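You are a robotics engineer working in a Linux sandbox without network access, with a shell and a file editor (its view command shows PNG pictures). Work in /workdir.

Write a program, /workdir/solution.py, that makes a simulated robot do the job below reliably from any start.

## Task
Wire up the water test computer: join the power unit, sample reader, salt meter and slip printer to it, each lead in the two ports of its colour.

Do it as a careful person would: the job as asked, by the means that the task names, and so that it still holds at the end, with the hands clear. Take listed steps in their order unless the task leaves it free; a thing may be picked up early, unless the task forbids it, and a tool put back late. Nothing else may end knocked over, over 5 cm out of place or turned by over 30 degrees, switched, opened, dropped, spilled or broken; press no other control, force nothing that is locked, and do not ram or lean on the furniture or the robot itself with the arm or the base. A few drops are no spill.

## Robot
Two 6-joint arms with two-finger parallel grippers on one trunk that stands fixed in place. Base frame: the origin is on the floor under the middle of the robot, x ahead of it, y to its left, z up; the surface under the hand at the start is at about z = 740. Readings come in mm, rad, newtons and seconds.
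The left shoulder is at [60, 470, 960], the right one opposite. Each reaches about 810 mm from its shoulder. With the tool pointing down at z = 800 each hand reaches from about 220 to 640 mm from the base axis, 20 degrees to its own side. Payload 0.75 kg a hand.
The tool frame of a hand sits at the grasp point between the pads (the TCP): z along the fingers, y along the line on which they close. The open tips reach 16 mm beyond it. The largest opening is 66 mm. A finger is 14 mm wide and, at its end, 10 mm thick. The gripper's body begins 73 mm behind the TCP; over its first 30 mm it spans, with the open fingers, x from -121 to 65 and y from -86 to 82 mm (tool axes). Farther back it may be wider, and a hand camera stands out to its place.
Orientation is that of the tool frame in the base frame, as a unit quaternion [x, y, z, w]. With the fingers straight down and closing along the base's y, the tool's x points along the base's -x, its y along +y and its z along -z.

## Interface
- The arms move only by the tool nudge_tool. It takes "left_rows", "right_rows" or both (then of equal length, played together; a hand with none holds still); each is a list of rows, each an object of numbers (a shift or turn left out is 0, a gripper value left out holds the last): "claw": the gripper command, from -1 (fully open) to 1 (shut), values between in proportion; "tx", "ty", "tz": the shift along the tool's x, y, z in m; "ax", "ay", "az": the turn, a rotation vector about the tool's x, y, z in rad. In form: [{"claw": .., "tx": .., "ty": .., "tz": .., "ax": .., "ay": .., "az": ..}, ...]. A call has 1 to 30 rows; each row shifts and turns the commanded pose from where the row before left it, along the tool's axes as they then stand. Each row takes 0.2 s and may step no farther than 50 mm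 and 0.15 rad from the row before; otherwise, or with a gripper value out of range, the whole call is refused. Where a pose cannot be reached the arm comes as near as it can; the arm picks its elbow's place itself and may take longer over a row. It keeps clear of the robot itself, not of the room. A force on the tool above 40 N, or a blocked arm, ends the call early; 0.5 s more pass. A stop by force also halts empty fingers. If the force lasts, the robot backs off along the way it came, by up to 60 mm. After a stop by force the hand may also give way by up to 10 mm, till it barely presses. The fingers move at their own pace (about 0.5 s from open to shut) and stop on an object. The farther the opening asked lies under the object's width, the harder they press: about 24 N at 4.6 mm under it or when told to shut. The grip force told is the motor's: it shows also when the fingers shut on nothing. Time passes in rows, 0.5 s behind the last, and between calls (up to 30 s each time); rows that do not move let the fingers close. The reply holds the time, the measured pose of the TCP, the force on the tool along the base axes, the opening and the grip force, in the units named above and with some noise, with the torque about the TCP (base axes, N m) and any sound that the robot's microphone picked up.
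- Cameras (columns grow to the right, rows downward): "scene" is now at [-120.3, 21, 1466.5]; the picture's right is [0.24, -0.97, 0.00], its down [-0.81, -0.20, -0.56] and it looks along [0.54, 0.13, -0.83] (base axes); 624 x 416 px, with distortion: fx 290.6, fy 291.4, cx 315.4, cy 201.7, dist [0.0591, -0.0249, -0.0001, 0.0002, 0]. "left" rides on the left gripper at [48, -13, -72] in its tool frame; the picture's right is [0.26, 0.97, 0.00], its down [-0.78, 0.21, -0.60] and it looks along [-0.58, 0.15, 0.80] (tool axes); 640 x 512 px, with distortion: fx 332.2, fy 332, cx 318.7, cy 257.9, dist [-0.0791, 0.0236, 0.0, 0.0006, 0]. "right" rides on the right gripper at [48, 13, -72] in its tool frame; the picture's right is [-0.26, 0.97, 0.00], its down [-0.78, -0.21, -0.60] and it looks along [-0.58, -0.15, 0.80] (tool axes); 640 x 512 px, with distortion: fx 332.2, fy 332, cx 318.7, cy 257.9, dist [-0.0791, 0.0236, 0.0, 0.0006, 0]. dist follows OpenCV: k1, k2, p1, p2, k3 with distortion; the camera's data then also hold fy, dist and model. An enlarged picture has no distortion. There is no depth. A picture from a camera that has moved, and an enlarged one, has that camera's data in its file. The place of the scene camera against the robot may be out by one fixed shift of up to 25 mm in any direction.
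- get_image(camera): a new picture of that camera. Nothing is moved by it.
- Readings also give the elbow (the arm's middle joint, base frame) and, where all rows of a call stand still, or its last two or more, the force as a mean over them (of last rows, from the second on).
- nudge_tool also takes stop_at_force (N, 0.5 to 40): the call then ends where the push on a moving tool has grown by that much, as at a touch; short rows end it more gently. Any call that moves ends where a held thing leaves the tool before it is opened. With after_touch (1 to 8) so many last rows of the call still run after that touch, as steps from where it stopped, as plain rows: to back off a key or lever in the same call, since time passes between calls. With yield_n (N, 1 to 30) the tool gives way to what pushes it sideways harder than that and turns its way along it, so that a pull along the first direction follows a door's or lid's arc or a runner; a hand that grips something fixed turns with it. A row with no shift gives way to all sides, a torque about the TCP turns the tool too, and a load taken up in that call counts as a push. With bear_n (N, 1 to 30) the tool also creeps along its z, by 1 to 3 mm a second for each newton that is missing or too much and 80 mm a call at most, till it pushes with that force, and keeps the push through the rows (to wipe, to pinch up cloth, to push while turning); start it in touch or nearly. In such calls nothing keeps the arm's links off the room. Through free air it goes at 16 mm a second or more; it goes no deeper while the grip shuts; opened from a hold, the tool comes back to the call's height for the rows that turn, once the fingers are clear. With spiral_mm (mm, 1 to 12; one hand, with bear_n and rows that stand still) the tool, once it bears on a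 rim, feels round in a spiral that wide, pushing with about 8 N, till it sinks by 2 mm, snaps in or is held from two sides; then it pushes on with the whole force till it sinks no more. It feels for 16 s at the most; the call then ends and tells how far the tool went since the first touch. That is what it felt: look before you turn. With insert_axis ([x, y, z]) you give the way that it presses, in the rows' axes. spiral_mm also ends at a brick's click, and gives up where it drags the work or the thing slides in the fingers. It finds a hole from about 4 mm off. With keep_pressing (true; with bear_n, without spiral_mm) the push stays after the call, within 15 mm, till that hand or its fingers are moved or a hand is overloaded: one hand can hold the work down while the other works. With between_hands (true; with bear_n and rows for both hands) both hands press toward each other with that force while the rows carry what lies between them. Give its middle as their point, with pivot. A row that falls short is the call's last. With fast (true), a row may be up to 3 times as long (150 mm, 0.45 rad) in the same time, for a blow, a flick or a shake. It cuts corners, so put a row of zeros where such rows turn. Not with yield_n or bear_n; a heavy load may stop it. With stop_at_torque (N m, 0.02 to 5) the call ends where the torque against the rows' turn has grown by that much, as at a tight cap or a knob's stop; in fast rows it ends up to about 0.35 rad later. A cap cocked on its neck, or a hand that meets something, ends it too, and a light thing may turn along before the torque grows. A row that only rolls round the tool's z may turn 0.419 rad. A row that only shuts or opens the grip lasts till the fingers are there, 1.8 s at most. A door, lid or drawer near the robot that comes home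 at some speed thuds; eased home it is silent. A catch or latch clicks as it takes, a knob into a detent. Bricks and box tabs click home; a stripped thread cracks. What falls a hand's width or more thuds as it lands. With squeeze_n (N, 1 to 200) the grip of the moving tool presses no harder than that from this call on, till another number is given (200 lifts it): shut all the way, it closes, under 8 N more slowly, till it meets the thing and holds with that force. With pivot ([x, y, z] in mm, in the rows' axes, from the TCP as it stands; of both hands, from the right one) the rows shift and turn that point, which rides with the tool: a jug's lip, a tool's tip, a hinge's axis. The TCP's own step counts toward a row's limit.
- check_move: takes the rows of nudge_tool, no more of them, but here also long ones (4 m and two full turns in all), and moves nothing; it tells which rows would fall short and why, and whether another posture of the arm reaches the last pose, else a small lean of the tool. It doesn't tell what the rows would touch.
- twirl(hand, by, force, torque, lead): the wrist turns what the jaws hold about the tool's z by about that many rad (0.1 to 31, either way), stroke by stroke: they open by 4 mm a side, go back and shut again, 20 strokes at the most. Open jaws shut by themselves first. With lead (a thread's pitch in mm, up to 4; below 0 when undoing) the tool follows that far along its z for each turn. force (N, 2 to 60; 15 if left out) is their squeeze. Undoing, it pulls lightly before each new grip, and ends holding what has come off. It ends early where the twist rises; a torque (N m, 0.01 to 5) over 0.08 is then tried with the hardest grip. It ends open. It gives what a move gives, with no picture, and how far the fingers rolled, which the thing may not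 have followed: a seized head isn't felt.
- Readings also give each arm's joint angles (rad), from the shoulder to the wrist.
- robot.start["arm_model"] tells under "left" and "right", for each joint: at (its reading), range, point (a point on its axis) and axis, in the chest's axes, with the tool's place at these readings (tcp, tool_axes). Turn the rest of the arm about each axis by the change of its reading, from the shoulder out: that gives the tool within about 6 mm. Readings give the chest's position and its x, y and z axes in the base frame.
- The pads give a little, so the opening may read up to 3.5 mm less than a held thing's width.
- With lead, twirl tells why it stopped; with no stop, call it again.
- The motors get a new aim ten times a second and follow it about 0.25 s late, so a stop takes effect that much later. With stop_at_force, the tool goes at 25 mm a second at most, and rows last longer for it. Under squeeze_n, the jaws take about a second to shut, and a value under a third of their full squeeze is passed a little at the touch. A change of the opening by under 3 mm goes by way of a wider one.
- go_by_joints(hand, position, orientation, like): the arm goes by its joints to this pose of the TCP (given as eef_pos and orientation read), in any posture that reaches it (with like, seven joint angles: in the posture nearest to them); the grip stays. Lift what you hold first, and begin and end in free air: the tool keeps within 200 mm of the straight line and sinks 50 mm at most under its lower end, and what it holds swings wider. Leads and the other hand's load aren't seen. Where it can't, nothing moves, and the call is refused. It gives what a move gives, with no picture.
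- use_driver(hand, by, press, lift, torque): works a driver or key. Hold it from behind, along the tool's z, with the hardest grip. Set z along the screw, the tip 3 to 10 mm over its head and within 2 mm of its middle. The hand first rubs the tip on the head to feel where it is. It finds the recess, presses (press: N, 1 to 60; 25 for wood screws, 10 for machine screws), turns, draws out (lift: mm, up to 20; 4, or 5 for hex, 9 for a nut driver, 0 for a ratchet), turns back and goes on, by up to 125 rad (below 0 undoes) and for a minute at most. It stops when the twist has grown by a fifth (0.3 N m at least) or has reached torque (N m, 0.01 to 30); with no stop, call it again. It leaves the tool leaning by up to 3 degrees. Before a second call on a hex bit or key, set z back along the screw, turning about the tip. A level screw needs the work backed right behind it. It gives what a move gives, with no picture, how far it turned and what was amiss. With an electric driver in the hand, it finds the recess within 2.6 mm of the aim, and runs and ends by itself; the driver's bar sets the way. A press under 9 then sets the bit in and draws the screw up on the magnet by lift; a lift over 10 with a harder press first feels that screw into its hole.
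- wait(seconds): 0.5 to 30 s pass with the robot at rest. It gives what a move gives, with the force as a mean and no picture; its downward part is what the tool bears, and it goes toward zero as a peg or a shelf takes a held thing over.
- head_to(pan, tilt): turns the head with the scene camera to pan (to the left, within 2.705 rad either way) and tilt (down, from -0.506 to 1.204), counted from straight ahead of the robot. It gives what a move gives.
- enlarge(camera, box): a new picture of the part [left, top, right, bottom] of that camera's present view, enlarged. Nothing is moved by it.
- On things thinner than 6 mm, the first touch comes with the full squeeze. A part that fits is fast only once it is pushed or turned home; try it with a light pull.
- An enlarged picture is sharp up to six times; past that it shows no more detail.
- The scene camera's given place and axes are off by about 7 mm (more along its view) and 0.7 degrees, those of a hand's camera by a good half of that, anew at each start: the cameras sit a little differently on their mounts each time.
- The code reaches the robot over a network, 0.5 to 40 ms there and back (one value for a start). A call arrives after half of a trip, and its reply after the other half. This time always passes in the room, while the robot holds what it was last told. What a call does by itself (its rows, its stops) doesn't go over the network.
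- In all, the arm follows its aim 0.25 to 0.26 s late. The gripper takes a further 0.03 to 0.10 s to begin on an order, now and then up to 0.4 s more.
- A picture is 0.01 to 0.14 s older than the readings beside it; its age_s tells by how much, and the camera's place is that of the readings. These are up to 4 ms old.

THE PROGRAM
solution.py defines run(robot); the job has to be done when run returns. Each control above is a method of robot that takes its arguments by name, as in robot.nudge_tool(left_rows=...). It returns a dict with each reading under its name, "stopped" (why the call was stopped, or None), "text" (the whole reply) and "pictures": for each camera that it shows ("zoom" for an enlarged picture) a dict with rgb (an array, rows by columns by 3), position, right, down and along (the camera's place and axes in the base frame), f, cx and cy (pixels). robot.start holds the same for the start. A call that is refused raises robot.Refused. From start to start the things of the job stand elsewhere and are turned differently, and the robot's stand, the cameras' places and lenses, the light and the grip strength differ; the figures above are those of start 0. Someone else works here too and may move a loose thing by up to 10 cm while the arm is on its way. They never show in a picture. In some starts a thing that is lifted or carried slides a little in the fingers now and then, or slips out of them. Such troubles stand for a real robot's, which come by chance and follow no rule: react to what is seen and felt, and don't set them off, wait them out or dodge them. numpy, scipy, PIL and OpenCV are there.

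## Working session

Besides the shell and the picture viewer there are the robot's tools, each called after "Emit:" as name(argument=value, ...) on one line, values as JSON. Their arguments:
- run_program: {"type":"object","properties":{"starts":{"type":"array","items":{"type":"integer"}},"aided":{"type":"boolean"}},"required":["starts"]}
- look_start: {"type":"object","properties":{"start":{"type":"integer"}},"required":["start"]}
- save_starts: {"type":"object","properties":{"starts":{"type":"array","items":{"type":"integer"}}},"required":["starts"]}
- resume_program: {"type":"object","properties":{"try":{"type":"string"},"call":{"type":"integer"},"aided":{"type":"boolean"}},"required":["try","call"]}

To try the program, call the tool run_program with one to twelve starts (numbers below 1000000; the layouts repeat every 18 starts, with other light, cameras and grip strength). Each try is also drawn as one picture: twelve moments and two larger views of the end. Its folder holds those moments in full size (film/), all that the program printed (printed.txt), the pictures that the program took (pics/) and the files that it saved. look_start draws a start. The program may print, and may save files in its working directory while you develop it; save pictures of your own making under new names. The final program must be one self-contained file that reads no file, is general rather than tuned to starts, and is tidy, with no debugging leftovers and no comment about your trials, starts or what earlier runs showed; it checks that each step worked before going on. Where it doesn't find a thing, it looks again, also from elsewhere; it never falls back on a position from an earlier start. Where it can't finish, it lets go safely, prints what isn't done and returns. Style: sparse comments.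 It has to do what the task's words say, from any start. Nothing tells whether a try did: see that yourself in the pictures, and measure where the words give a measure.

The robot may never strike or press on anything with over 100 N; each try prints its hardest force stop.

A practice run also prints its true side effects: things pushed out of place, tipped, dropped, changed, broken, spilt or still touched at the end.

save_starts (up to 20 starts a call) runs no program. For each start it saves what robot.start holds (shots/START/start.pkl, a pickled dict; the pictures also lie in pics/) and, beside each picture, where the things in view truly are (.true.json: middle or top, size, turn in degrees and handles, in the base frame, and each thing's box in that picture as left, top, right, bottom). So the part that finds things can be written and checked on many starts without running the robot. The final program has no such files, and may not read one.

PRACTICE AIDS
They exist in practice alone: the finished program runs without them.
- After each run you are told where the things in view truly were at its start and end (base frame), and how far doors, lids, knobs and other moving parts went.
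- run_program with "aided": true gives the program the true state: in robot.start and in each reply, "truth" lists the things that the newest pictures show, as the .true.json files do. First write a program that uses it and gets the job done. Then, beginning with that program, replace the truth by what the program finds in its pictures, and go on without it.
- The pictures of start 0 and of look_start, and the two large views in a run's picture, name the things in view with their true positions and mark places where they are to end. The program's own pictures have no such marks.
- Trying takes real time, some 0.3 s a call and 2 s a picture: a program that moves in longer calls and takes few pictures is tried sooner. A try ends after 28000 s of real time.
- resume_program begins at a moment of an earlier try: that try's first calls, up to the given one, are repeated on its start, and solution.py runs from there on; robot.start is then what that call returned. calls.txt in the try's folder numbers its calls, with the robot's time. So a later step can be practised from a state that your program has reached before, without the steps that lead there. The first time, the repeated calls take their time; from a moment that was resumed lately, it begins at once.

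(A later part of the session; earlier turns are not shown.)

View /workdir/v/sc0.png

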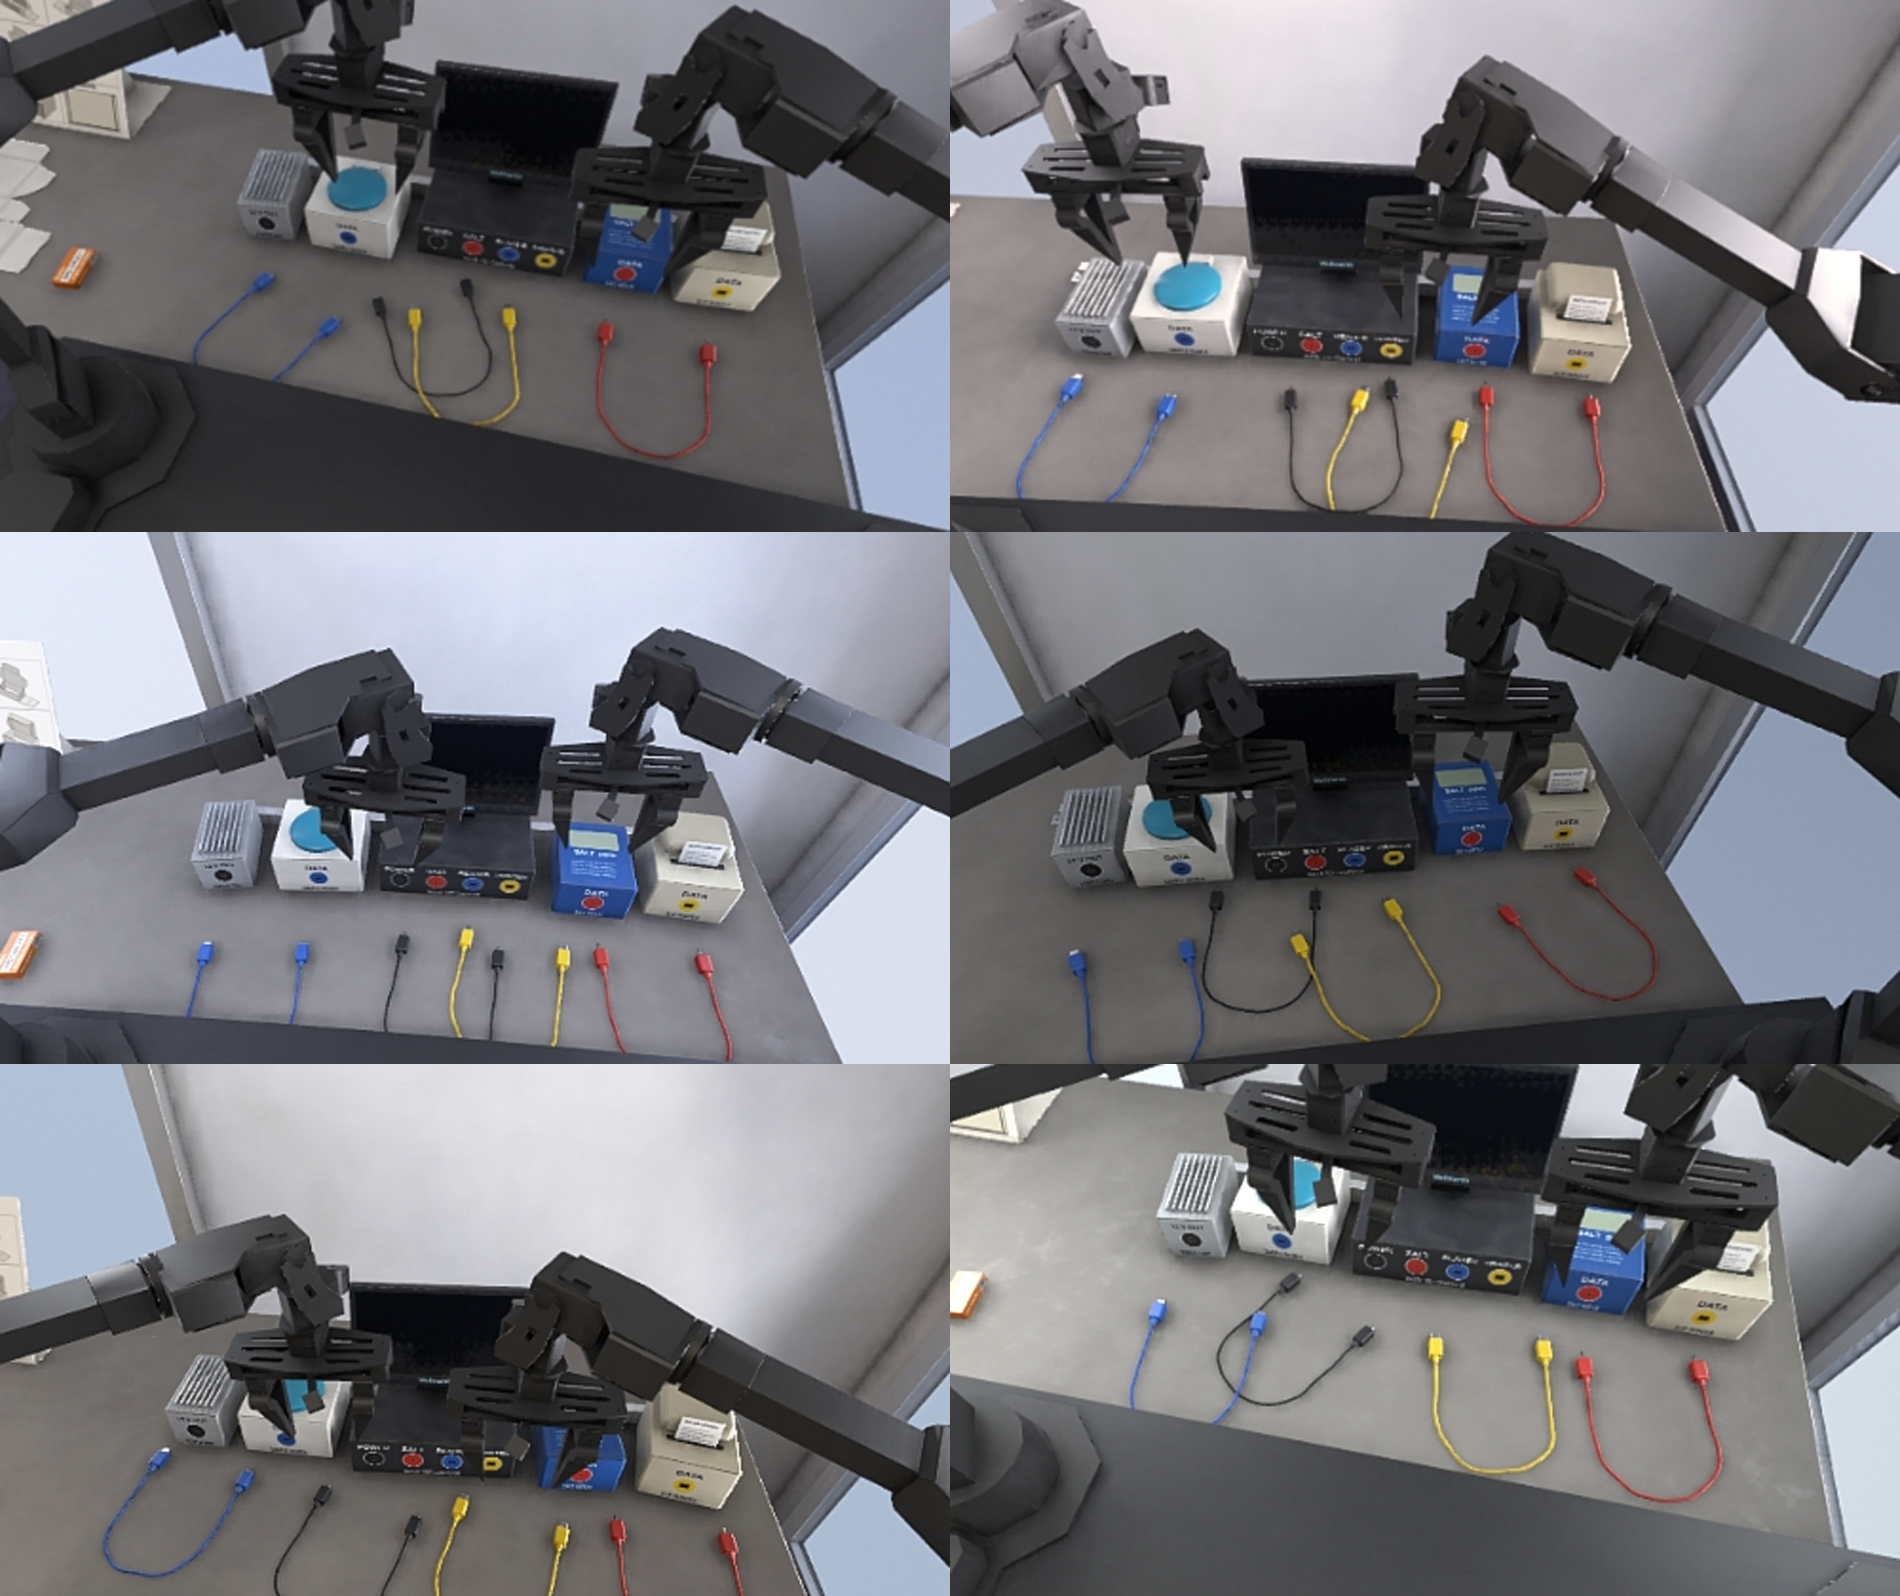

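View /workdir/v/sc1.png

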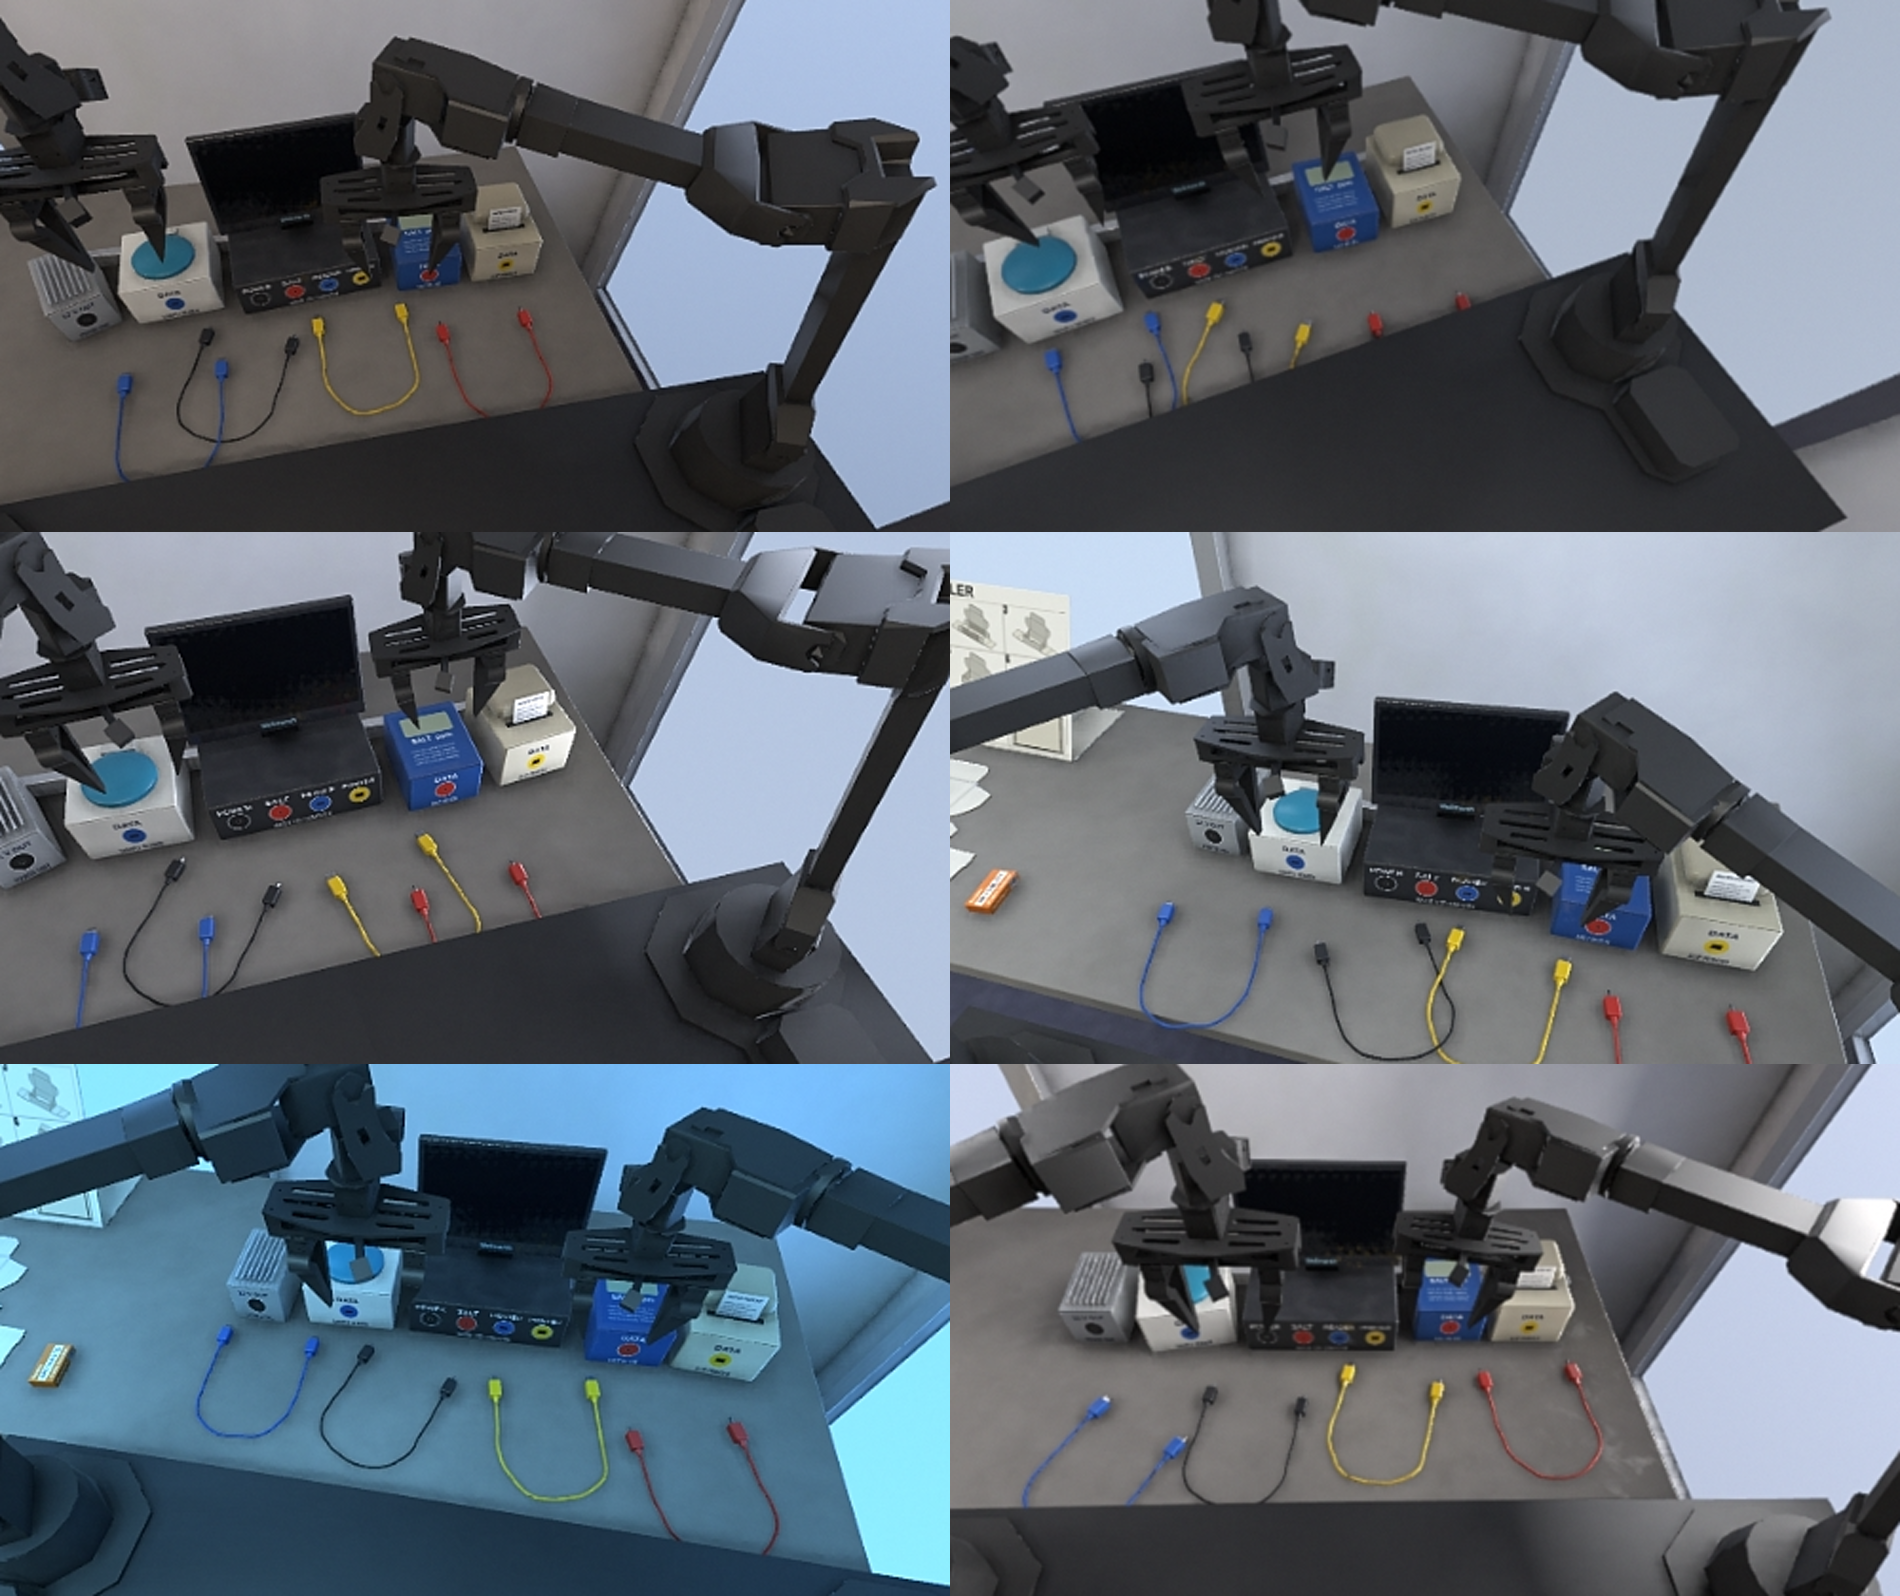

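View /workdir/v/sc2.png

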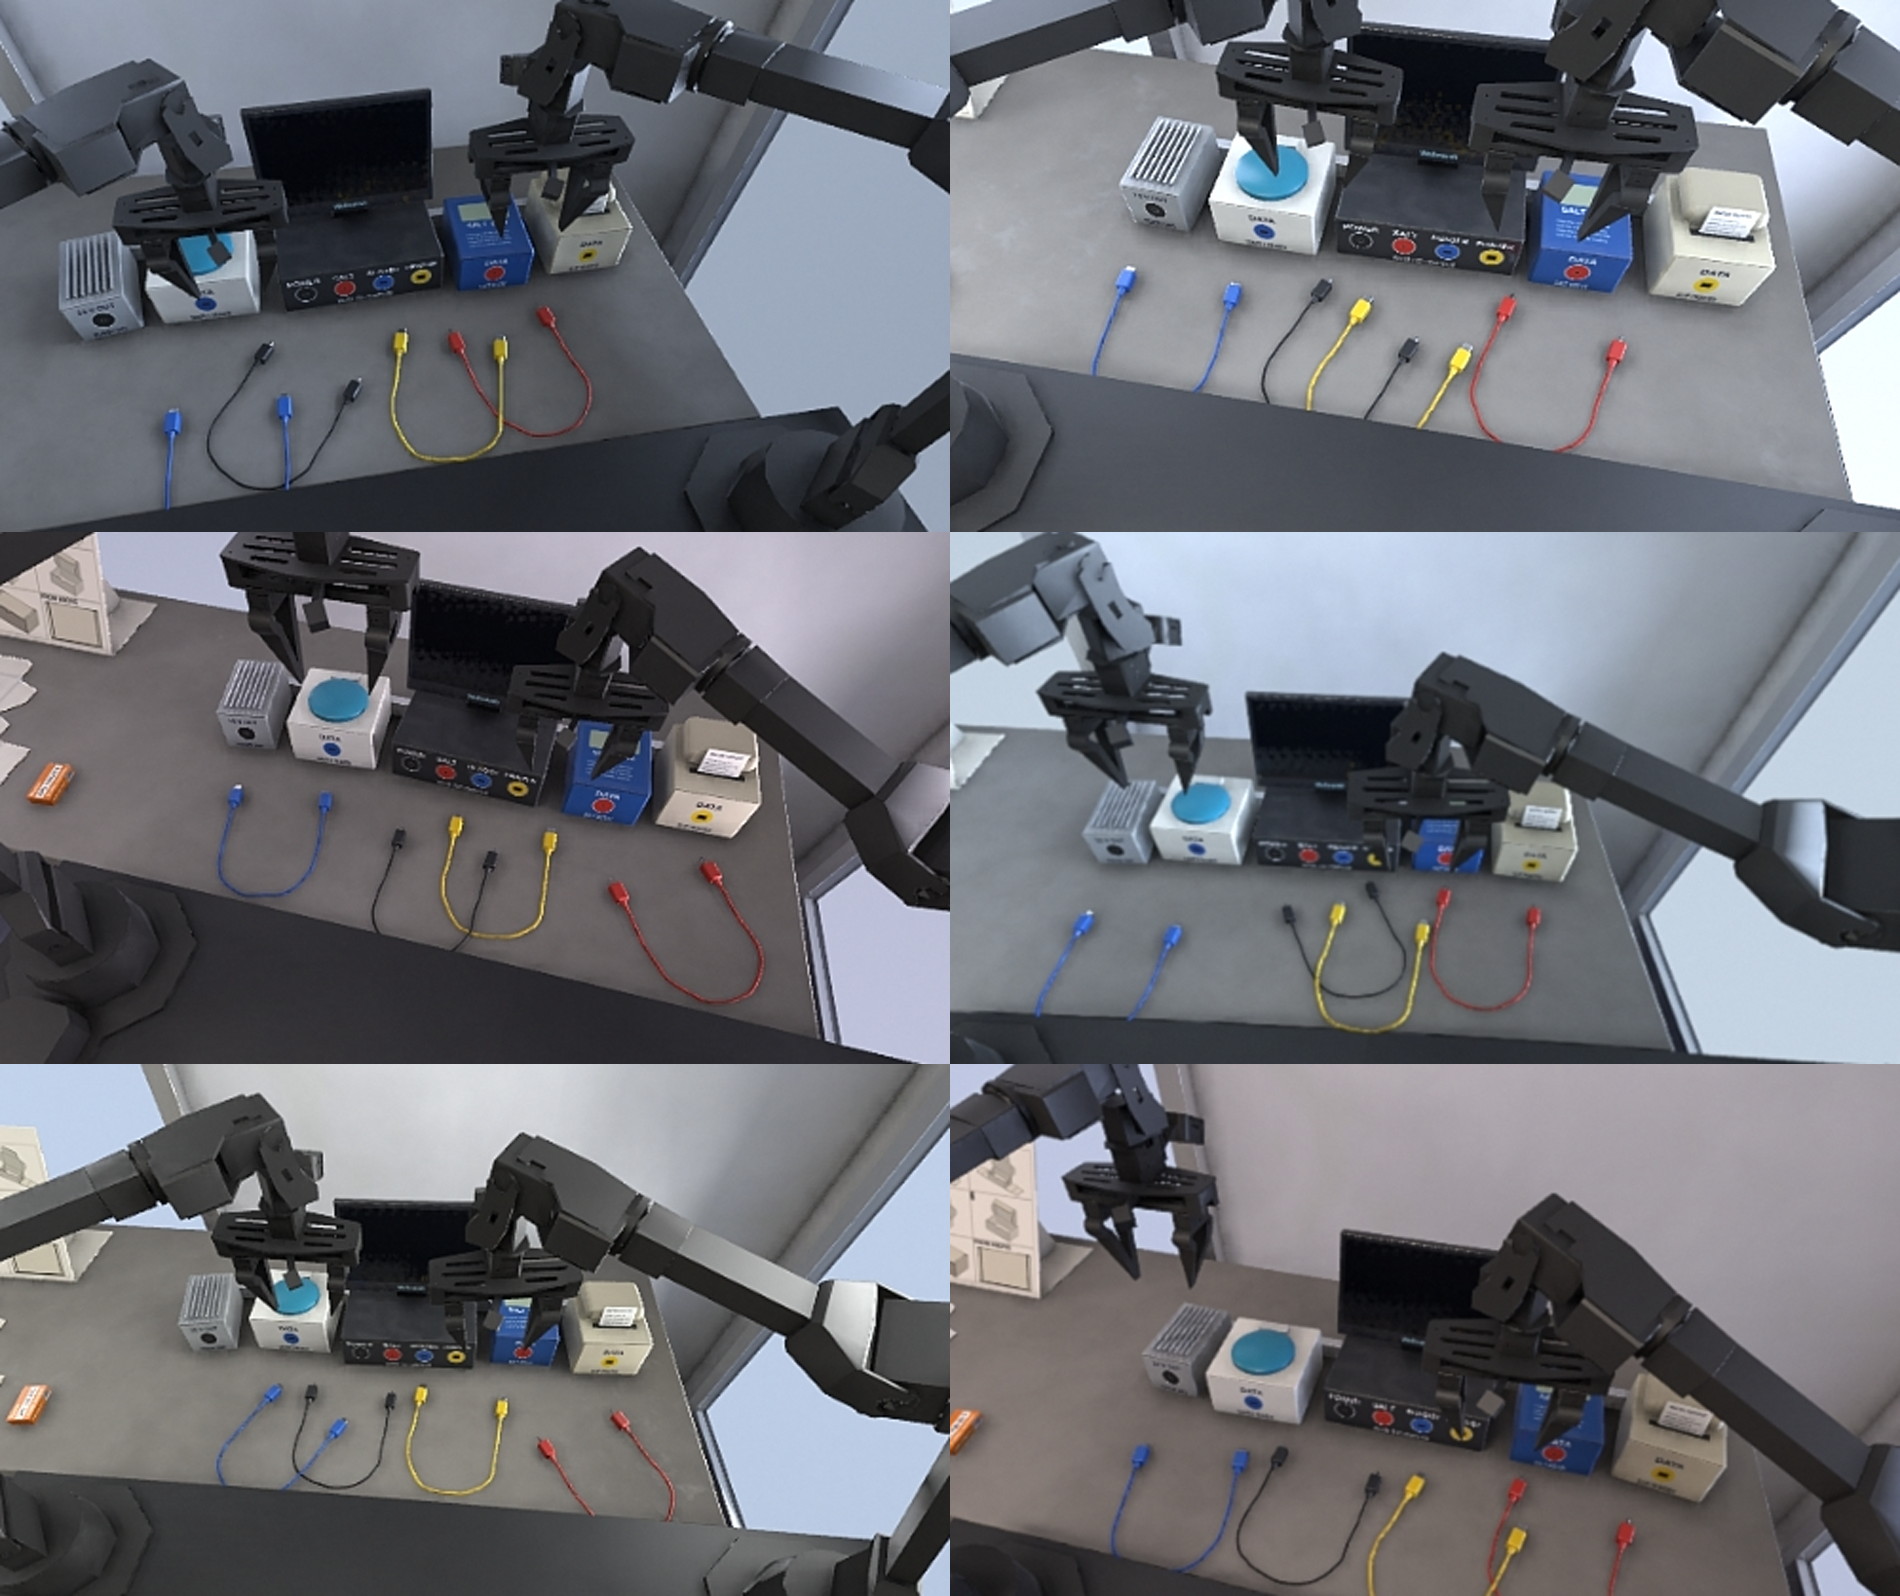

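```bash
cd /workdir; python3 -c "
import json,pickle
for i in range(18):
    T={}
    for c in ['scene','left','right']:
        for t in json.load(open(f'shots/{i}/pics/000_{c}.true.json'))['things']:
            T[(t['name'],tuple(t['centre']))]=t
    s=pickle.load(open(f'shots/{i}/start.pkl','rb'))
    print('==',i,s['chest position'],s['head pan, tilt'], s['pictures']['scene']['position'])
    print('  ', '; '.join(f\"{t['name'][:-5]} {[int(v) for v in t['centre']]} {int(t['yaw'])} {int(t['size'][2])}\" for k,t in sorted(T.items()) if 'plug' in k[0]))
    print('  ', '; '.join(f\"{t['name']} {[int(v) for v in t['centre']]} {int(t['yaw'])} {[int(v) for v in t['size']]}\" for k,t in sorted(T.items()) if 'plug' not in k[0] and 'lead' not in k[0]))
"
```

```text
== 0 [0.1, -0.1, 960.1] [0.237, 0.981] [-120.3   21.  1466.5]
   black [395, 211, 747] -60 50; black [469, 77, 747] -66 50; blue [335, 280, 747] -115 49; blue [399, 420, 747] -115 49; red [426, -308, 747] -92 54; red [431, -154, 747] -92 54; yellow [386, 149, 747] -75 53; yellow [424, -1, 747] -76 53
   salt meter [605, -172, 780] -90 [120, 150, 80]; sample reader [578, 295, 791] -90 [150, 150, 103]; test computer [605, 50, 877] -90 [270, 150, 274]
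== 1 [0.0, -0.0, 960.0] [0.054, 0.86] [-107.9    5.4 1477.8]
   black [391, 155, 747] -82 50; black [418, 4, 747] -82 50; blue [370, 339, 747] -100 49; blue [396, 491, 747] -100 49; red [403, -293, 747] -94 54; red [415, -139, 747] -94 54; yellow [349, -96, 747] -108 53; yellow [397, 51, 747] -107 53
   power unit [536, 469, 783] -93 [90, 150, 86]; salt meter [551, -127, 780] -94 [120, 150, 80]; sample reader [549, 330, 791] -91 [150, 150, 103]; test computer [546, 98, 877] -91 [270, 150, 274]
== 2 [0.0, 0.0, 960.1] [0.103, 0.859] [-108.2   10.1 1478. ]
   black [351, -66, 747] -95 50; black [367, 87, 747] -96 50; blue [324, 399, 747] -85 49; blue [336, 246, 747] -85 49; red [370, -227, 747] -89 54; red [373, -381, 747] -89 54; yellow [363, -168, 747] -99 53; yellow [388, -16, 747] -99 53
   salt meter [528, -221, 780] -93 [120, 150, 80]; sample reader [543, 245, 791] -87 [150, 150, 103]; slip printer [536, -376, 805] -95 [125, 150, 130]; test computer [552, 9, 877] -90 [270, 150, 274]
== 3 [-0.0, -0.1, 959.9] [-0.12, 0.871] [-109.2  -11.8 1476.9]
   black [457, -11, 747] -96 50; black [473, 142, 747] -95 50; blue [381, 331, 747] -68 49; blue [385, 180, 747] -74 49; red [398, -300, 747] -67 54; red [459, -442, 747] -67 54; yellow [378, 18, 748] -71 53; yellow [427, -128, 747] -71 53
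   power unit [604, 331, 783] -87 [90, 150, 86]; salt meter [605, -272, 780] -90 [120, 150, 80]; sample reader [592, 191, 791] -90 [150, 150, 103]; test computer [581, -49, 877] -92 [270, 150, 274]
== 4 [-0.0, -0.0, 960.0] [0.122, 0.771] [-102.1   12.9 1487. ]
   black [410, 64, 747] -105 50; black [450, 213, 747] -105 50; blue [463, 342, 747] -100 49; blue [489, 494, 747] -100 49; red [444, -391, 747] -90 54; red [444, -237, 747] -90 54; yellow [422, -154, 747] -102 53; yellow [454, -4, 747] -102 53
   salt meter [590, -178, 780] -85 [120, 150, 80]; sample reader [605, 288, 791] -90 [150, 150, 103]; test computer [589, 51, 877] -86 [270, 150, 274]
== 5 [-0.0, -0.1, 959.9] [0.216, 1.038] [-124.8   18.1 1461.7]
   black [403, 131, 747] -120 50; black [479, 265, 747] -120 50; blue [382, 443, 747] -86 49; blue [392, 289, 747] -86 49; red [414, -183, 747] -80 54; red [440, -335, 747] -80 54; yellow [404, 25, 747] -80 53; yellow [432, -127, 747] -80 53
   salt meter [595, -179, 780] -91 [120, 150, 80]; test computer [598, 47, 877] -88 [270, 150, 274]
== 6 [-0.0, -0.1, 960.2] [-0.178, 0.963] [-117.6  -16.1 1468.1]
   black [417, 90, 747] -108 50; black [464, 236, 747] -108 50; blue [389, 209, 747] -89 49; blue [389, 363, 747] -90 49; red [396, -178, 747] -88 54; red [400, -332, 747] -88 54; yellow [452, 41, 747] -88 53; yellow [457, -113, 747] -88 53
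   salt meter [582, -177, 780] -91 [120, 150, 80]; test computer [590, 48, 877] -85 [270, 150, 274]
== 7 [-0.0, 0.0, 960.1] [-0.363, 1.094] [-133.5  -28.  1457. ]
   black [291, -2, 747] -97 50; black [294, 154, 748] -96 50; blue [367, 282, 747] -85 49; blue [380, 129, 747] -85 49; red [230, -364, 747] -97 54; red [249, -212, 747] -97 54; yellow [272, -95, 747] -127 53; yellow [364, 28, 747] -126 53
   power unit [493, 399, 783] -91 [90, 150, 86]; salt meter [490, -231, 780] -95 [120, 150, 80]; sample reader [492, 248, 791] -87 [150, 150, 103]; test computer [505, 0, 877] -90 [270, 150, 274]
== 8 [-0.1, -0.1, 959.7] [-0.248, 1.005] [-122.5  -21.4 1464.4]
   black [348, 62, 747] -121 50; black [428, 194, 747] -121 50; blue [316, 156, 747] -97 49; blue [334, 309, 747] -97 49; red [289, -142, 748] -87 54; red [297, -296, 747] -87 54; yellow [341, -31, 747] -74 53; yellow [382, -180, 747] -74 53
   salt meter [529, -227, 780] -88 [120, 150, 80]; sample reader [555, 238, 791] -90 [150, 150, 103]; slip printer [549, -381, 805] -84 [125, 150, 130]; test computer [548, -1, 877] -88 [270, 150, 274]
== 9 [0.1, -0.0, 960.1] [0.284, 0.801] [-107.5   29.1 1483.9]
   black [422, 249, 747] -60 50; black [498, 116, 747] -61 50; blue [430, 505, 747] -78 49; blue [461, 354, 747] -78 49; red [444, -152, 747] -82 54; red [466, -305, 747] -82 54; yellow [486, -86, 747] -96 53; yellow [502, 67, 748] -97 53
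   salt meter [626, -123, 780] -89 [120, 150, 80]; sample reader [635, 341, 791] -87 [150, 150, 103]; slip printer [634, -275, 805] -88 [125, 150, 130]; test computer [637, 102, 877] -84 [270, 150, 274]
== 10 [0.3, 0.1, 960.2] [0.171, 0.983] [-119.2   15.  1466.4]
   black [417, 45, 747] -108 50; black [463, 191, 747] -108 50; blue [461, 285, 747] -90 49; blue [461, 439, 747] -90 49; red [367, -242, 747] -75 54; red [407, -391, 747] -75 54; yellow [427, -29, 747] -81 53; yellow [452, -181, 747] -81 53
   salt meter [590, -226, 780] -88 [120, 150, 80]; slip printer [591, -373, 805] -95 [125, 150, 130]; test computer [605, 1, 877] -90 [270, 150, 274]
== 11 [-0.1, -0.0, 960.1] [-0.023, 0.963] [-116.2   -2.  1468.1]
   black [386, 85, 747] -99 50; black [412, 237, 747] -99 50; blue [311, 277, 747] -120 49; blue [388, 411, 747] -120 49; red [439, -225, 747] -84 54; red [455, -378, 747] -84 54; yellow [416, -141, 747] -104 53; yellow [454, 8, 747] -104 53
   salt meter [605, -172, 780] -90 [120, 150, 80]; slip printer [603, -311, 805] -91 [125, 150, 130]; test computer [584, 52, 877] -91 [270, 150, 274]
== 12 [-0.1, -0.2, 960.0] [-0.161, 0.941] [-115.5  -14.7 1470.2]
   black [351, -12, 747] -122 50; black [440, 115, 747] -124 50; blue [338, 87, 747] -90 49; blue [339, 241, 747] -90 49; red [415, -180, 747] -80 54; red [441, -331, 747] -80 54; yellow [389, -244, 747] -104 53; yellow [427, -95, 747] -104 53
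   salt meter [591, -265, 780] -91 [120, 150, 80]; sample reader [600, 195, 791] -90 [150, 150, 103]; slip printer [605, -426, 805] -90 [125, 150, 130]; test computer [599, -49, 877] -88 [270, 150, 274]
== 13 [-0.0, -0.0, 959.9] [0.171, 1.025] [-122.9   14.5 1462.7]
   black [326, 7, 747] -112 50; black [402, 142, 747] -113 50; blue [368, 417, 747] -89 49; blue [370, 263, 747] -89 49; red [375, -266, 747] -107 54; red [420, -119, 747] -107 54; yellow [324, -63, 747] -111 53; yellow [379, 81, 747] -110 53
   power unit [550, 399, 783] -93 [90, 150, 86]; salt meter [547, -206, 780] -90 [120, 150, 80]; sample reader [541, 237, 791] -91 [150, 150, 103]; test computer [551, 6, 877] -89 [270, 150, 274]
== 14 [0.0, -0.0, 959.9] [0.264, 1.004] [-122.7   22.7 1464.6]
   black [386, 31, 747] -95 50; black [391, 185, 747] -91 50; blue [406, 479, 747] -79 49; blue [435, 327, 747] -79 49; red [378, -165, 747] -61 54; red [453, -300, 747] -61 54; yellow [442, 100, 747] -88 53; yellow [449, -54, 747] -87 53
   salt meter [590, -124, 780] -89 [120, 150, 80]; slip printer [605, -276, 805] -90 [125, 150, 130]; test computer [597, 102, 877] -93 [270, 150, 274]
== 15 [-0.0, -0.1, 960.1] [0.059, 0.878] [-109.2    5.9 1476.3]
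   black [414, 151, 747] -66 50; black [475, 10, 747] -67 50; blue [360, 337, 747] -96 49; blue [376, 490, 747] -96 49; red [436, -266, 747] -102 54; red [468, -116, 747] -102 54; yellow [390, -77, 747] -99 53; yellow [422, 68, 747] -100 53
   salt meter [605, -122, 780] -90 [120, 150, 80]; sample reader [600, 328, 791] -93 [150, 150, 103]; test computer [597, 96, 877] -90 [270, 150, 274]
== 16 [-0.1, 0.1, 960.0] [0.079, 0.939] [-114.4    7.3 1470.3]
   black [415, 76, 747] -93 50; black [422, 230, 747] -93 50; blue [346, 166, 747] -117 49; blue [414, 303, 747] -117 49; red [336, -208, 747] -62 54; red [408, -344, 747] -62 54; yellow [416, -133, 747] -97 53; yellow [435, 20, 747] -97 53
   salt meter [605, -172, 780] -90 [120, 150, 80]; sample reader [605, 288, 791] -90 [150, 150, 103]; test computer [580, 53, 877] -88 [270, 150, 274]
== 17 [-0.0, 0.1, 960.1] [0.25, 0.815] [-107.6   25.4 1482.5]
   black [419, 130, 747] -95 50; black [434, 283, 747] -95 50; blue [380, 490, 747] -79 49; blue [409, 339, 747] -79 49; red [430, -228, 747] -104 54; red [467, -79, 747] -104 54; yellow [380, -84, 748] -106 53; yellow [433, 69, 747] -106 53
   power unit [596, 502, 783] -92 [90, 150, 86]; salt meter [595, -122, 780] -90 [120, 150, 80]; sample reader [578, 352, 791] -88 [150, 150, 103]; test computer [600, 109, 877] -90 [270, 150, 274]
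```

```bash
cd /workdir; cat > solution.py <<'EOF'
import numpy as np, pickle, os, time
from scipy.spatial.transform import Rotation as Rot

def ori(yaw, tilt):
    y, t = np.radians(yaw), np.radians(tilt)
    z = np.array([np.sin(t)*np.cos(y), np.sin(t)*np.sin(y), -np.cos(t)])
    yy = np.array([-np.sin(y), np.cos(y), 0])
    return np.column_stack([np.cross(yy, z), yy, z])

def rows(p0, R0, p1, R1, step=30, ang=0.12, claw=None):
    rv = Rot.from_matrix(R0.T @ R1).as_rotvec()
    n = max(1, int(np.ceil(np.linalg.norm(p1-p0)/step)), int(np.ceil(np.linalg.norm(rv)/ang)))
    out = []
    for i in range(n):
        R = R0 @ Rot.from_rotvec(rv*i/n).as_matrix()
        d = R.T @ (p1-p0)/n/1000
        r = dict(tx=d[0], ty=d[1], tz=d[2], ax=rv[0]/n, ay=rv[1]/n, az=rv[2]/n)
        r = {k: float(v) for k, v in r.items()}
        if claw is not None: r['claw'] = claw
        out.append(r)
    return out

def run(robot):
    print(os.getcwd(), os.listdir('.'), [a for a in dir(robot) if not a.startswith('_')])
    s = robot.start
    print(s['truth'] if 'truth' in s else None)
    cmd = {h: (np.array(s[h+'_eef_pos']), Rot.from_quat(s[h+'_orientation']).as_matrix()) for h in ('left', 'right')}
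    log = []
    def go(h, p, R, claw=None):
        p = np.array(p, float)
        t = time.time()
        r = robot.nudge_tool(**{h+'_rows': rows(*cmd[h], p, R, claw=claw)})
        cmd[h] = (p, R)
        Rm = Rot.from_quat(r[h+'_orientation']).as_matrix()
        print(h, p, 'err', np.round(np.array(r[h+'_eef_pos'])-p, 1), np.round(np.degrees(Rot.from_matrix(Rm@R.T).as_rotvec()), 1), r['stopped'], list(r['pictures']), r[h+'_joint angles'], r[h+'_ft_force'], r['clock'], round(time.time()-t, 2))
        log.append(r)
        return r
    r = go('right', [330, -300, 1050], ori(0, 0))
    print(r['text']); print(r.keys())
    go('left', [330, 400, 1050], ori(0, 0))
    r = robot.get_image(camera='scene'); print(r['text']); print(r.keys()); log.append(r)
    r = robot.enlarge(camera='scene', box=[300, 110, 430, 210]); print(r['text']); print({k: v for k, v in r['pictures']['zoom'].items() if k != 'rgb'}, r['pictures']['zoom']['rgb'].shape)
    go('left', [400, 100, 900], ori(0, 30))
    go('left', [470, 80, 800], ori(0, 30))
    r = robot.get_image(camera='left'); log.append(r)
    r = robot.enlarge(camera='left', box=[160, 160, 480, 416]); print(r['text']); print({k: v for k, v in r['pictures']['zoom'].items() if k != 'rgb'}, r['pictures']['zoom']['rgb'].shape)
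    for i in range(3):
        go('left', [470, 80, 800], ori(0, 30))
    go('left', [470, 20, 800], ori(0, 30))
    r = robot.get_image(camera='left'); log.append(r)
    r = robot.enlarge(camera='left', box=[160, 160, 480, 416])
    go('left', [400, 170, 830], ori(0, 0))
    go('left', [400, 170, 790], ori(0, 0))
    r = robot.get_image(camera='left'); log.append(r)
    r = robot.enlarge(camera='left', box=[100, 0, 540, 352])
    go('left', [400, 170, 850], ori(0, 30), claw=1)
    r = robot.get_image(camera='left'); log.append(r)
    r = robot.get_image(camera='scene'); log.append(r)
    pickle.dump(log, open('log.pkl', 'wb'))
EOF
```

```text
(no output)
```

Emit:
run_program(starts=[0], aided=true)

```text
start 0: the program ran to its end; ended at 17 s after 21 calls; force stops 0; side effects: none; picture: runs/002_start0/film.png
truly, at the start (base frame, mm): blue lead middle [258.0, 400.0, 743.0]; blue plug middle [399.0, 420.0, 747.0], turned -115.0 degrees; blue plug middle [335.0, 280.0, 747.0], turned -115.0 degrees; black lead middle [325.0, 88.0, 743.0]; black plug middle [395.0, 211.0, 747.0], turned -60.0 degrees; black plug middle [469.0, 77.0, 747.0], turned -66.0 degrees; yellow lead middle [286.0, 43.0, 744.0]; yellow plug middle [386.0, 149.0, 747.0], turned -75.0 degrees; yellow plug middle [424.0, -1.0, 747.0], turned -76.0 degrees; red lead middle [306.0, -227.0, 743.0]; red plug middle [431.0, -154.0, 747.0], turned -92.0 degrees; red plug middle [426.0, -308.0, 747.0], turned -92.0 degrees; sample reader middle [578.0, 295.0, 791.0], turned -90.0 degrees; salt meter middle [605.0, -172.0, 780.0], turned -90.0 degrees; test computer middle [605.0, 50.0, 877.0], turned -90.0 degrees
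truly, at the end (base frame, mm): blue lead middle [258.0, 400.0, 743.0]; blue plug middle [399.0, 420.0, 747.0], turned -115.0 degrees; blue plug middle [335.0, 280.0, 747.0], turned -115.0 degrees; black lead middle [325.0, 88.0, 743.0]; black plug middle [395.0, 211.0, 747.0], turned -60.0 degrees; black plug middle [469.0, 77.0, 747.0], turned -66.0 degrees; yellow lead middle [286.0, 43.0, 744.0]; yellow plug middle [386.0, 149.0, 747.0], turned -75.0 degrees; yellow plug middle [424.0, -1.0, 747.0], turned -76.0 degrees; red lead middle [306.0, -227.0, 743.0]; red plug middle [431.0, -154.0, 747.0], turned -92.0 degrees; red plug middle [426.0, -308.0, 747.0], turned -92.0 degrees; sample reader middle [578.0, 295.0, 791.0], turned -90.0 degrees; test computer middle [605.0, 50.0, 877.0], turned -90.0 degrees; power unit middle [575.0, 454.0, 783.0], turned -83.0 degrees; slip printer middle [601.0, -317.0, 805.0], turned -87.0 degrees
clock', 'left_eef_pos', 'left_orientation', 'left_ft_force', 'left_torque', 'left_width', 'left_finger_force', 'left_joint angles', 'left_elbow', 'right_eef_pos', 'right_orientation', 'right_ft_force', 'right_torque', 'right_width', 'right_finger_force', 'right_joint angles', 'right_elbow', "right joints allow a turn about the tool's z of", 'chest position', 'chest axes', 'head pan, tilt', 'truth', 'pictures'])
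left [ 330.  400. 1050.] err [-0.2 -0.8 -2.7] [-0.2  0.8  0. ] None [] [0.253, -0.255, 0.0, 1.887, 0.007, 1.524, 0.251] [12.4, -3.7, 5.4] 4.3 2.26
taken
dict_keys(['stopped', 'text', 'taken', 'truth', 'pictures'])
4.17 times; it has an f, cx and cy of its own
{'position': array([-120.3,   21. , 1466.5]), 'right': array([ 0.2353, -0.9719,  0.    ]), 'down': array([-0.8077, -0.1955, -0.5562]), 'along': array([ 0.5406,  0.1309, -0.831 ]), 'f': 1211.9, 'cx': 107.1, 'cy': 379.2, 'age_s': 0.049} (414, 624, 3)
left [400. 100. 900.] err [-0.4  5.   0.3] [0.1 0.3 0. ] None [] [0.988, 0.4, 0.0, 1.653, -0.571, 0.873, 1.314] [-8.0, 11.9, 1.1] 7.3 3.3
left [470.  80. 800.] err [-1.8  2.3  1.3] [0.1 0.3 0.1] None [] [0.899, 0.742, 0.0, 1.415, -0.611, 0.745, 1.306] [-10.8, 11.1, 4.0] 8.9 1.66
1.93 times; it has an f, cx and cy of its own
{'position': array([390.3,  68.2, 838.7]), 'right': array([-0.2242,  0.9665, -0.125 ]), 'down': array([0.3788, 0.2046, 0.9025]), 'along': array([ 0.8979,  0.155 , -0.412 ]), 'f': 642.3, 'cx': 317.7, 'cy': 194.7, 'age_s': 0.036} (512, 640, 3)
left [470.  80. 800.] err [-1.3  1.6  1.5] [0.1 0.3 0.1] None [] [0.897, 0.744, 0.0, 1.412, -0.611, 0.744, 1.306] [-9.7, 10.4, 4.5] 9.7 1.11
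left [470.  80. 800.] err [-1.1  1.5  1.6] [-0.   0.3  0.1] None [] [0.897, 0.744, 0.0, 1.412, -0.611, 0.744, 1.306] [-9.6, 10.9, 4.7] 10.4 1.4
left [470.  80. 800.] err [-0.9  1.3  1.6] [-0.   0.2  0.1] None [] [0.897, 0.744, 0.0, 1.41, -0.611, 0.744, 1.306] [-9.3, 9.8, 4.4] 11.2 0.9
left [470.  20. 800.] err [-0.1  2.1  5. ] [-0.1 -0.  -0.1] None [] [0.965, 0.894, 0.0, 1.103, -0.548, 0.904, 1.255] [-11.9, 18.2, 1.9] 12.1 1.14
left [400. 170. 830.] err [ -1.4  -2.4 -12.8] [ 0.7  0.5 -0.1] None [] [0.73, 0.552, 0.0, 1.611, -0.003, 0.995, 0.73] [10.7, -10.2, -6.9] 13.9 2.11
left [400. 170. 790.] err [ 2.7 -5.4  6.1] [-0.6 -0.5  0. ] None [] [0.728, 0.59, 0.0, 1.625, 0.002, 0.913, 0.726] [3.7, -2.4, 4.4] 14.8 1.13
left [400. 170. 850.] err [  1.3   2.2 -10.9] [0.8 1.  0.5] None [] [0.888, 0.38, 0.0, 1.932, -0.709, 0.632, 1.429] [9.9, -11.2, -5.3] 16.5 1.74
```

```bash
cd /workdir; ls runs/002_start0 runs/002_start0/*/; cut -c1-400 runs/002_start0/printed.txt | head -40; cat runs/002_start0/calls.txt | cut -c1-150 | head -8
```

```text
runs/002_start0:
calls.txt
film
film.png
log.pkl
pics
printed.txt
solution.py

runs/002_start0/film/:
00_0s.png
01_0s.png
02_4s.png
03_4s.png
04_10s.png
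05_10s.png
06_15s.png
07_15s.png
08_17s.png
09_17s.png
10_17s.png
11_17s.png

runs/002_start0/pics/:
000_left.json
000_left.png
000_right.json
000_right.png
000_scene.json
000_scene.png
003_scene.json
003_scene.png
004_zoom.json
004_zoom.png
007_left.json
007_left.png
008_zoom.json
008_zoom.png
014_left.json
014_left.png
015_zoom.json
015_zoom.png
019_left.json
019_left.png
020_zoom.json
020_zoom.png
022_left.json
022_left.png
023_scene.json
023_scene.png
/workdir/runs/002_start0 ['.link', 'solution.py', 'printed.txt', 'pics'] ['Refused', 'start']
[{'name': 'blue lead', 'centre': [258.0, 400.0, 743.0], 'corners': [[190.0, 372.0, 740.0], [315.0, 289.0, 747.0], [379.0, 429.0, 747.0], [240.0, 471.0, 742.0]], 'top_z': 748.0}, {'name': 'blue plug', 'centre': [399.0, 420.0, 747.0], 'size': [18.0, 15.0, 49.0], 'yaw': -115.0, 'tilt': 90, 'foot_top_z': [740.0, 755.0]}, {'name': 'blue plug', 'centre': [335.0, 280.0, 747.0], 'size': [18.0, 15.0, 49.0]
right [ 330. -300. 1050.] err [ 2.3  1.4 -3.9] [-0.2  1.   0. ] None [] [0.559, -0.112, 0.0, 1.745, 0.005, 1.525, 0.557] [12.0, 7.7, 6.1] 2.2 2.14
clock: 2.2
left_eef_pos: [301.6, 185.9, 1101.0]
left_orientation: [0.001, 1.0, 0.005, -0.004]
left_ft_force: [1.8, -3.3, 2.9]
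left_torque: [0.17, 0.16, 0.01]
left_width: 66.0
left_finger_force: 0.0
left_joint angles: [0.866, 0.063, 0.0, 1.356, 0.0, 1.733, 0.862]
left_elbow: [112.9, 409.7, 1256.5]
right_eef_pos: [332.3, -298.6, 1046.1]
right_orientation: [0.0, 1.0, -0.002, -0.009]
right_ft_force: [12.0, 7.7, 6.1]
right_torque: [-0.26, 0.28, -0.01]
right_width: 65.8
right_finger_force: 0.0
right_joint angles: [0.559, -0.112, 0.0, 1.745, 0.005, 1.525, 0.557]
right_elbow: [83.8, -454.5, 1266.7]
right joints allow a turn about the tool's z of: [2.443, -3.491]
chest position: [0.1, -0.1, 960.1]
chest axes: [[1.0, 0.0, 0.0], [0.0, 1.0, 0.0], [0.0, 0.0, 1.0]]
head pan, tilt: [0.237, 0.981]
dict_keys(['stopped', 'text', 'clock', 'left_eef_pos', 'left_orientation', 'left_ft_force', 'left_torque', 'left_width', 'left_finger_force', 'left_joint angles', 'left_elbow', 'right_eef_pos', 'right_orientation', 'right_ft_force', 'right_torque', 'right_width', 'right_finger_force', 'right_joint angles', 'right_elbow', "right joints allow a turn about the tool's z of", 'chest position', 'chest a
left [ 330.  400. 1050.] err [-0.2 -0.8 -2.7] [-0.2  0.8  0. ] None [] [0.253, -0.255, 0.0, 1.887, 0.007, 1.524, 0.251] [12.4, -3.7, 5.4] 4.3 2.26
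taken
dict_keys(['stopped', 'text', 'taken', 'truth', 'pictures'])
4.17 times; it has an f, cx and cy of its own
{'position': array([-120.3,   21. , 1466.5]), 'right': array([ 0.2353, -0.9719,  0.    ]), 'down': array([-0.8077, -0.1955, -0.5562]), 'along': array([ 0.5406,  0.1309, -0.831 ]), 'f': 1211.9, 'cx': 107.1, 'cy': 379.2, 'age_s': 0.049} (414, 624, 3)
left [400. 100. 900.] err [-0.4  5.   0.3] [0.1 0.3 0. ] None [] [0.988, 0.4, 0.0, 1.653, -0.571, 0.873, 1.314] [-8.0, 11.9, 1.1] 7.3 3.3
left [470.  80. 800.] err [-1.8  2.3  1.3] [0.1 0.3 0.1] None [] [0.899, 0.742, 0.0, 1.415, -0.611, 0.745, 1.306] [-10.8, 11.1, 4.0] 8.9 1.66
1.93 times; it has an f, cx and cy of its own
{'position': array([390.3,  68.2, 838.7]), 'right': array([-0.2242,  0.9665, -0.125 ]), 'down': array([0.3788, 0.2046, 0.9025]), 'along': array([ 0.8979,  0.155 , -0.412 ]), 'f': 642.3, 'cx': 317.7, 'cy': 194.7, 'age_s': 0.036} (512, 640, 3)
left [470.  80. 800.] err [-1.3  1.6  1.5] [0.1 0.3 0.1] None [] [0.897, 0.744, 0.0, 1.412, -0.611, 0.744, 1.306] [-9.7, 10.4, 4.5] 9.7 1.11
left [470.  80. 800.] err [-1.1  1.5  1.6] [-0.   0.3  0.1] None [] [0.897, 0.744, 0.0, 1.412, -0.611, 0.744, 1.306] [-9.6, 10.9, 4.7] 10.4 1.4
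left [470.  80. 800.] err [-0.9  1.3  1.6] [-0.   0.2  0.1] None [] [0.897, 0.744, 0.0, 1.41, -0.611, 0.744, 1.306] [-9.3, 9.8, 4.4] 11.2 0.9
left [470.  20. 800.] err [-0.1  2.1  5. ] [-0.1 -0.  -0.1] None [] [0.965, 0.894, 0.0, 1.103, -0.548, 0.904, 1.255] [-11.9, 18.2, 1.9] 12.1 1.14
left [400. 170. 830.] err [ -1.4  -2.4 -12.8] [ 0.7  0.5 -0.1] None [] [0.73, 0.552, 0.0, 1.611, -0.003, 0.995, 0.73] [10.7, -10.2, -6.9] 13.9 2.11
left [400. 170. 790.] err [ 2.7 -5.4  6.1] [-0.6 -0.5  0. ] None [] [0.728, 0.59, 0.0, 1.625, 0.002, 0.913, 0.726] [3.7, -2.4, 4.4] 14.8 1.13
1 2.2 s nudge_tool
2 4.3 s nudge_tool
3 4.4 s get_image
4 4.4 s enlarge
5 7.3 s nudge_tool
6 8.9 s nudge_tool
7 8.9 s get_image
8 8.9 s enlarge
```

```bash
cd /workdir; cat > mont.py <<'EOF'
import sys, cv2, numpy as np
def mont(out, files, cols=2, scale=1.0, rot=False):
    ims=[cv2.imread(f) if isinstance(f,str) else f for f in files]
    H=max(i.shape[0] for i in ims); W=max(i.shape[1] for i in ims)
    ims=[cv2.copyMakeBorder(i,0,H-i.shape[0],0,W-i.shape[1],cv2.BORDER_CONSTANT) for i in ims]
    while len(ims)%cols: ims.append(np.zeros_like(ims[0]))
    m=np.vstack([np.hstack(ims[j:j+cols]) for j in range(0,len(ims),cols)])
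    if scale!=1: m=cv2.resize(m,None,fx=scale,fy=scale,interpolation=cv2.INTER_AREA if scale<1 else cv2.INTER_CUBIC)
    cv2.imwrite(out,m)
if __name__=='__main__':
    mont('v/m.png',sys.argv[3:],int(sys.argv[1]),float(sys.argv[2]))
EOF
p=runs/002_start0/pics; python3 mont.py 3 1 $p/004_zoom.png $p/007_left.png $p/008_zoom.png $p/015_zoom.png $p/019_left.png $p/022_left.png
```

```text
(no output)
```

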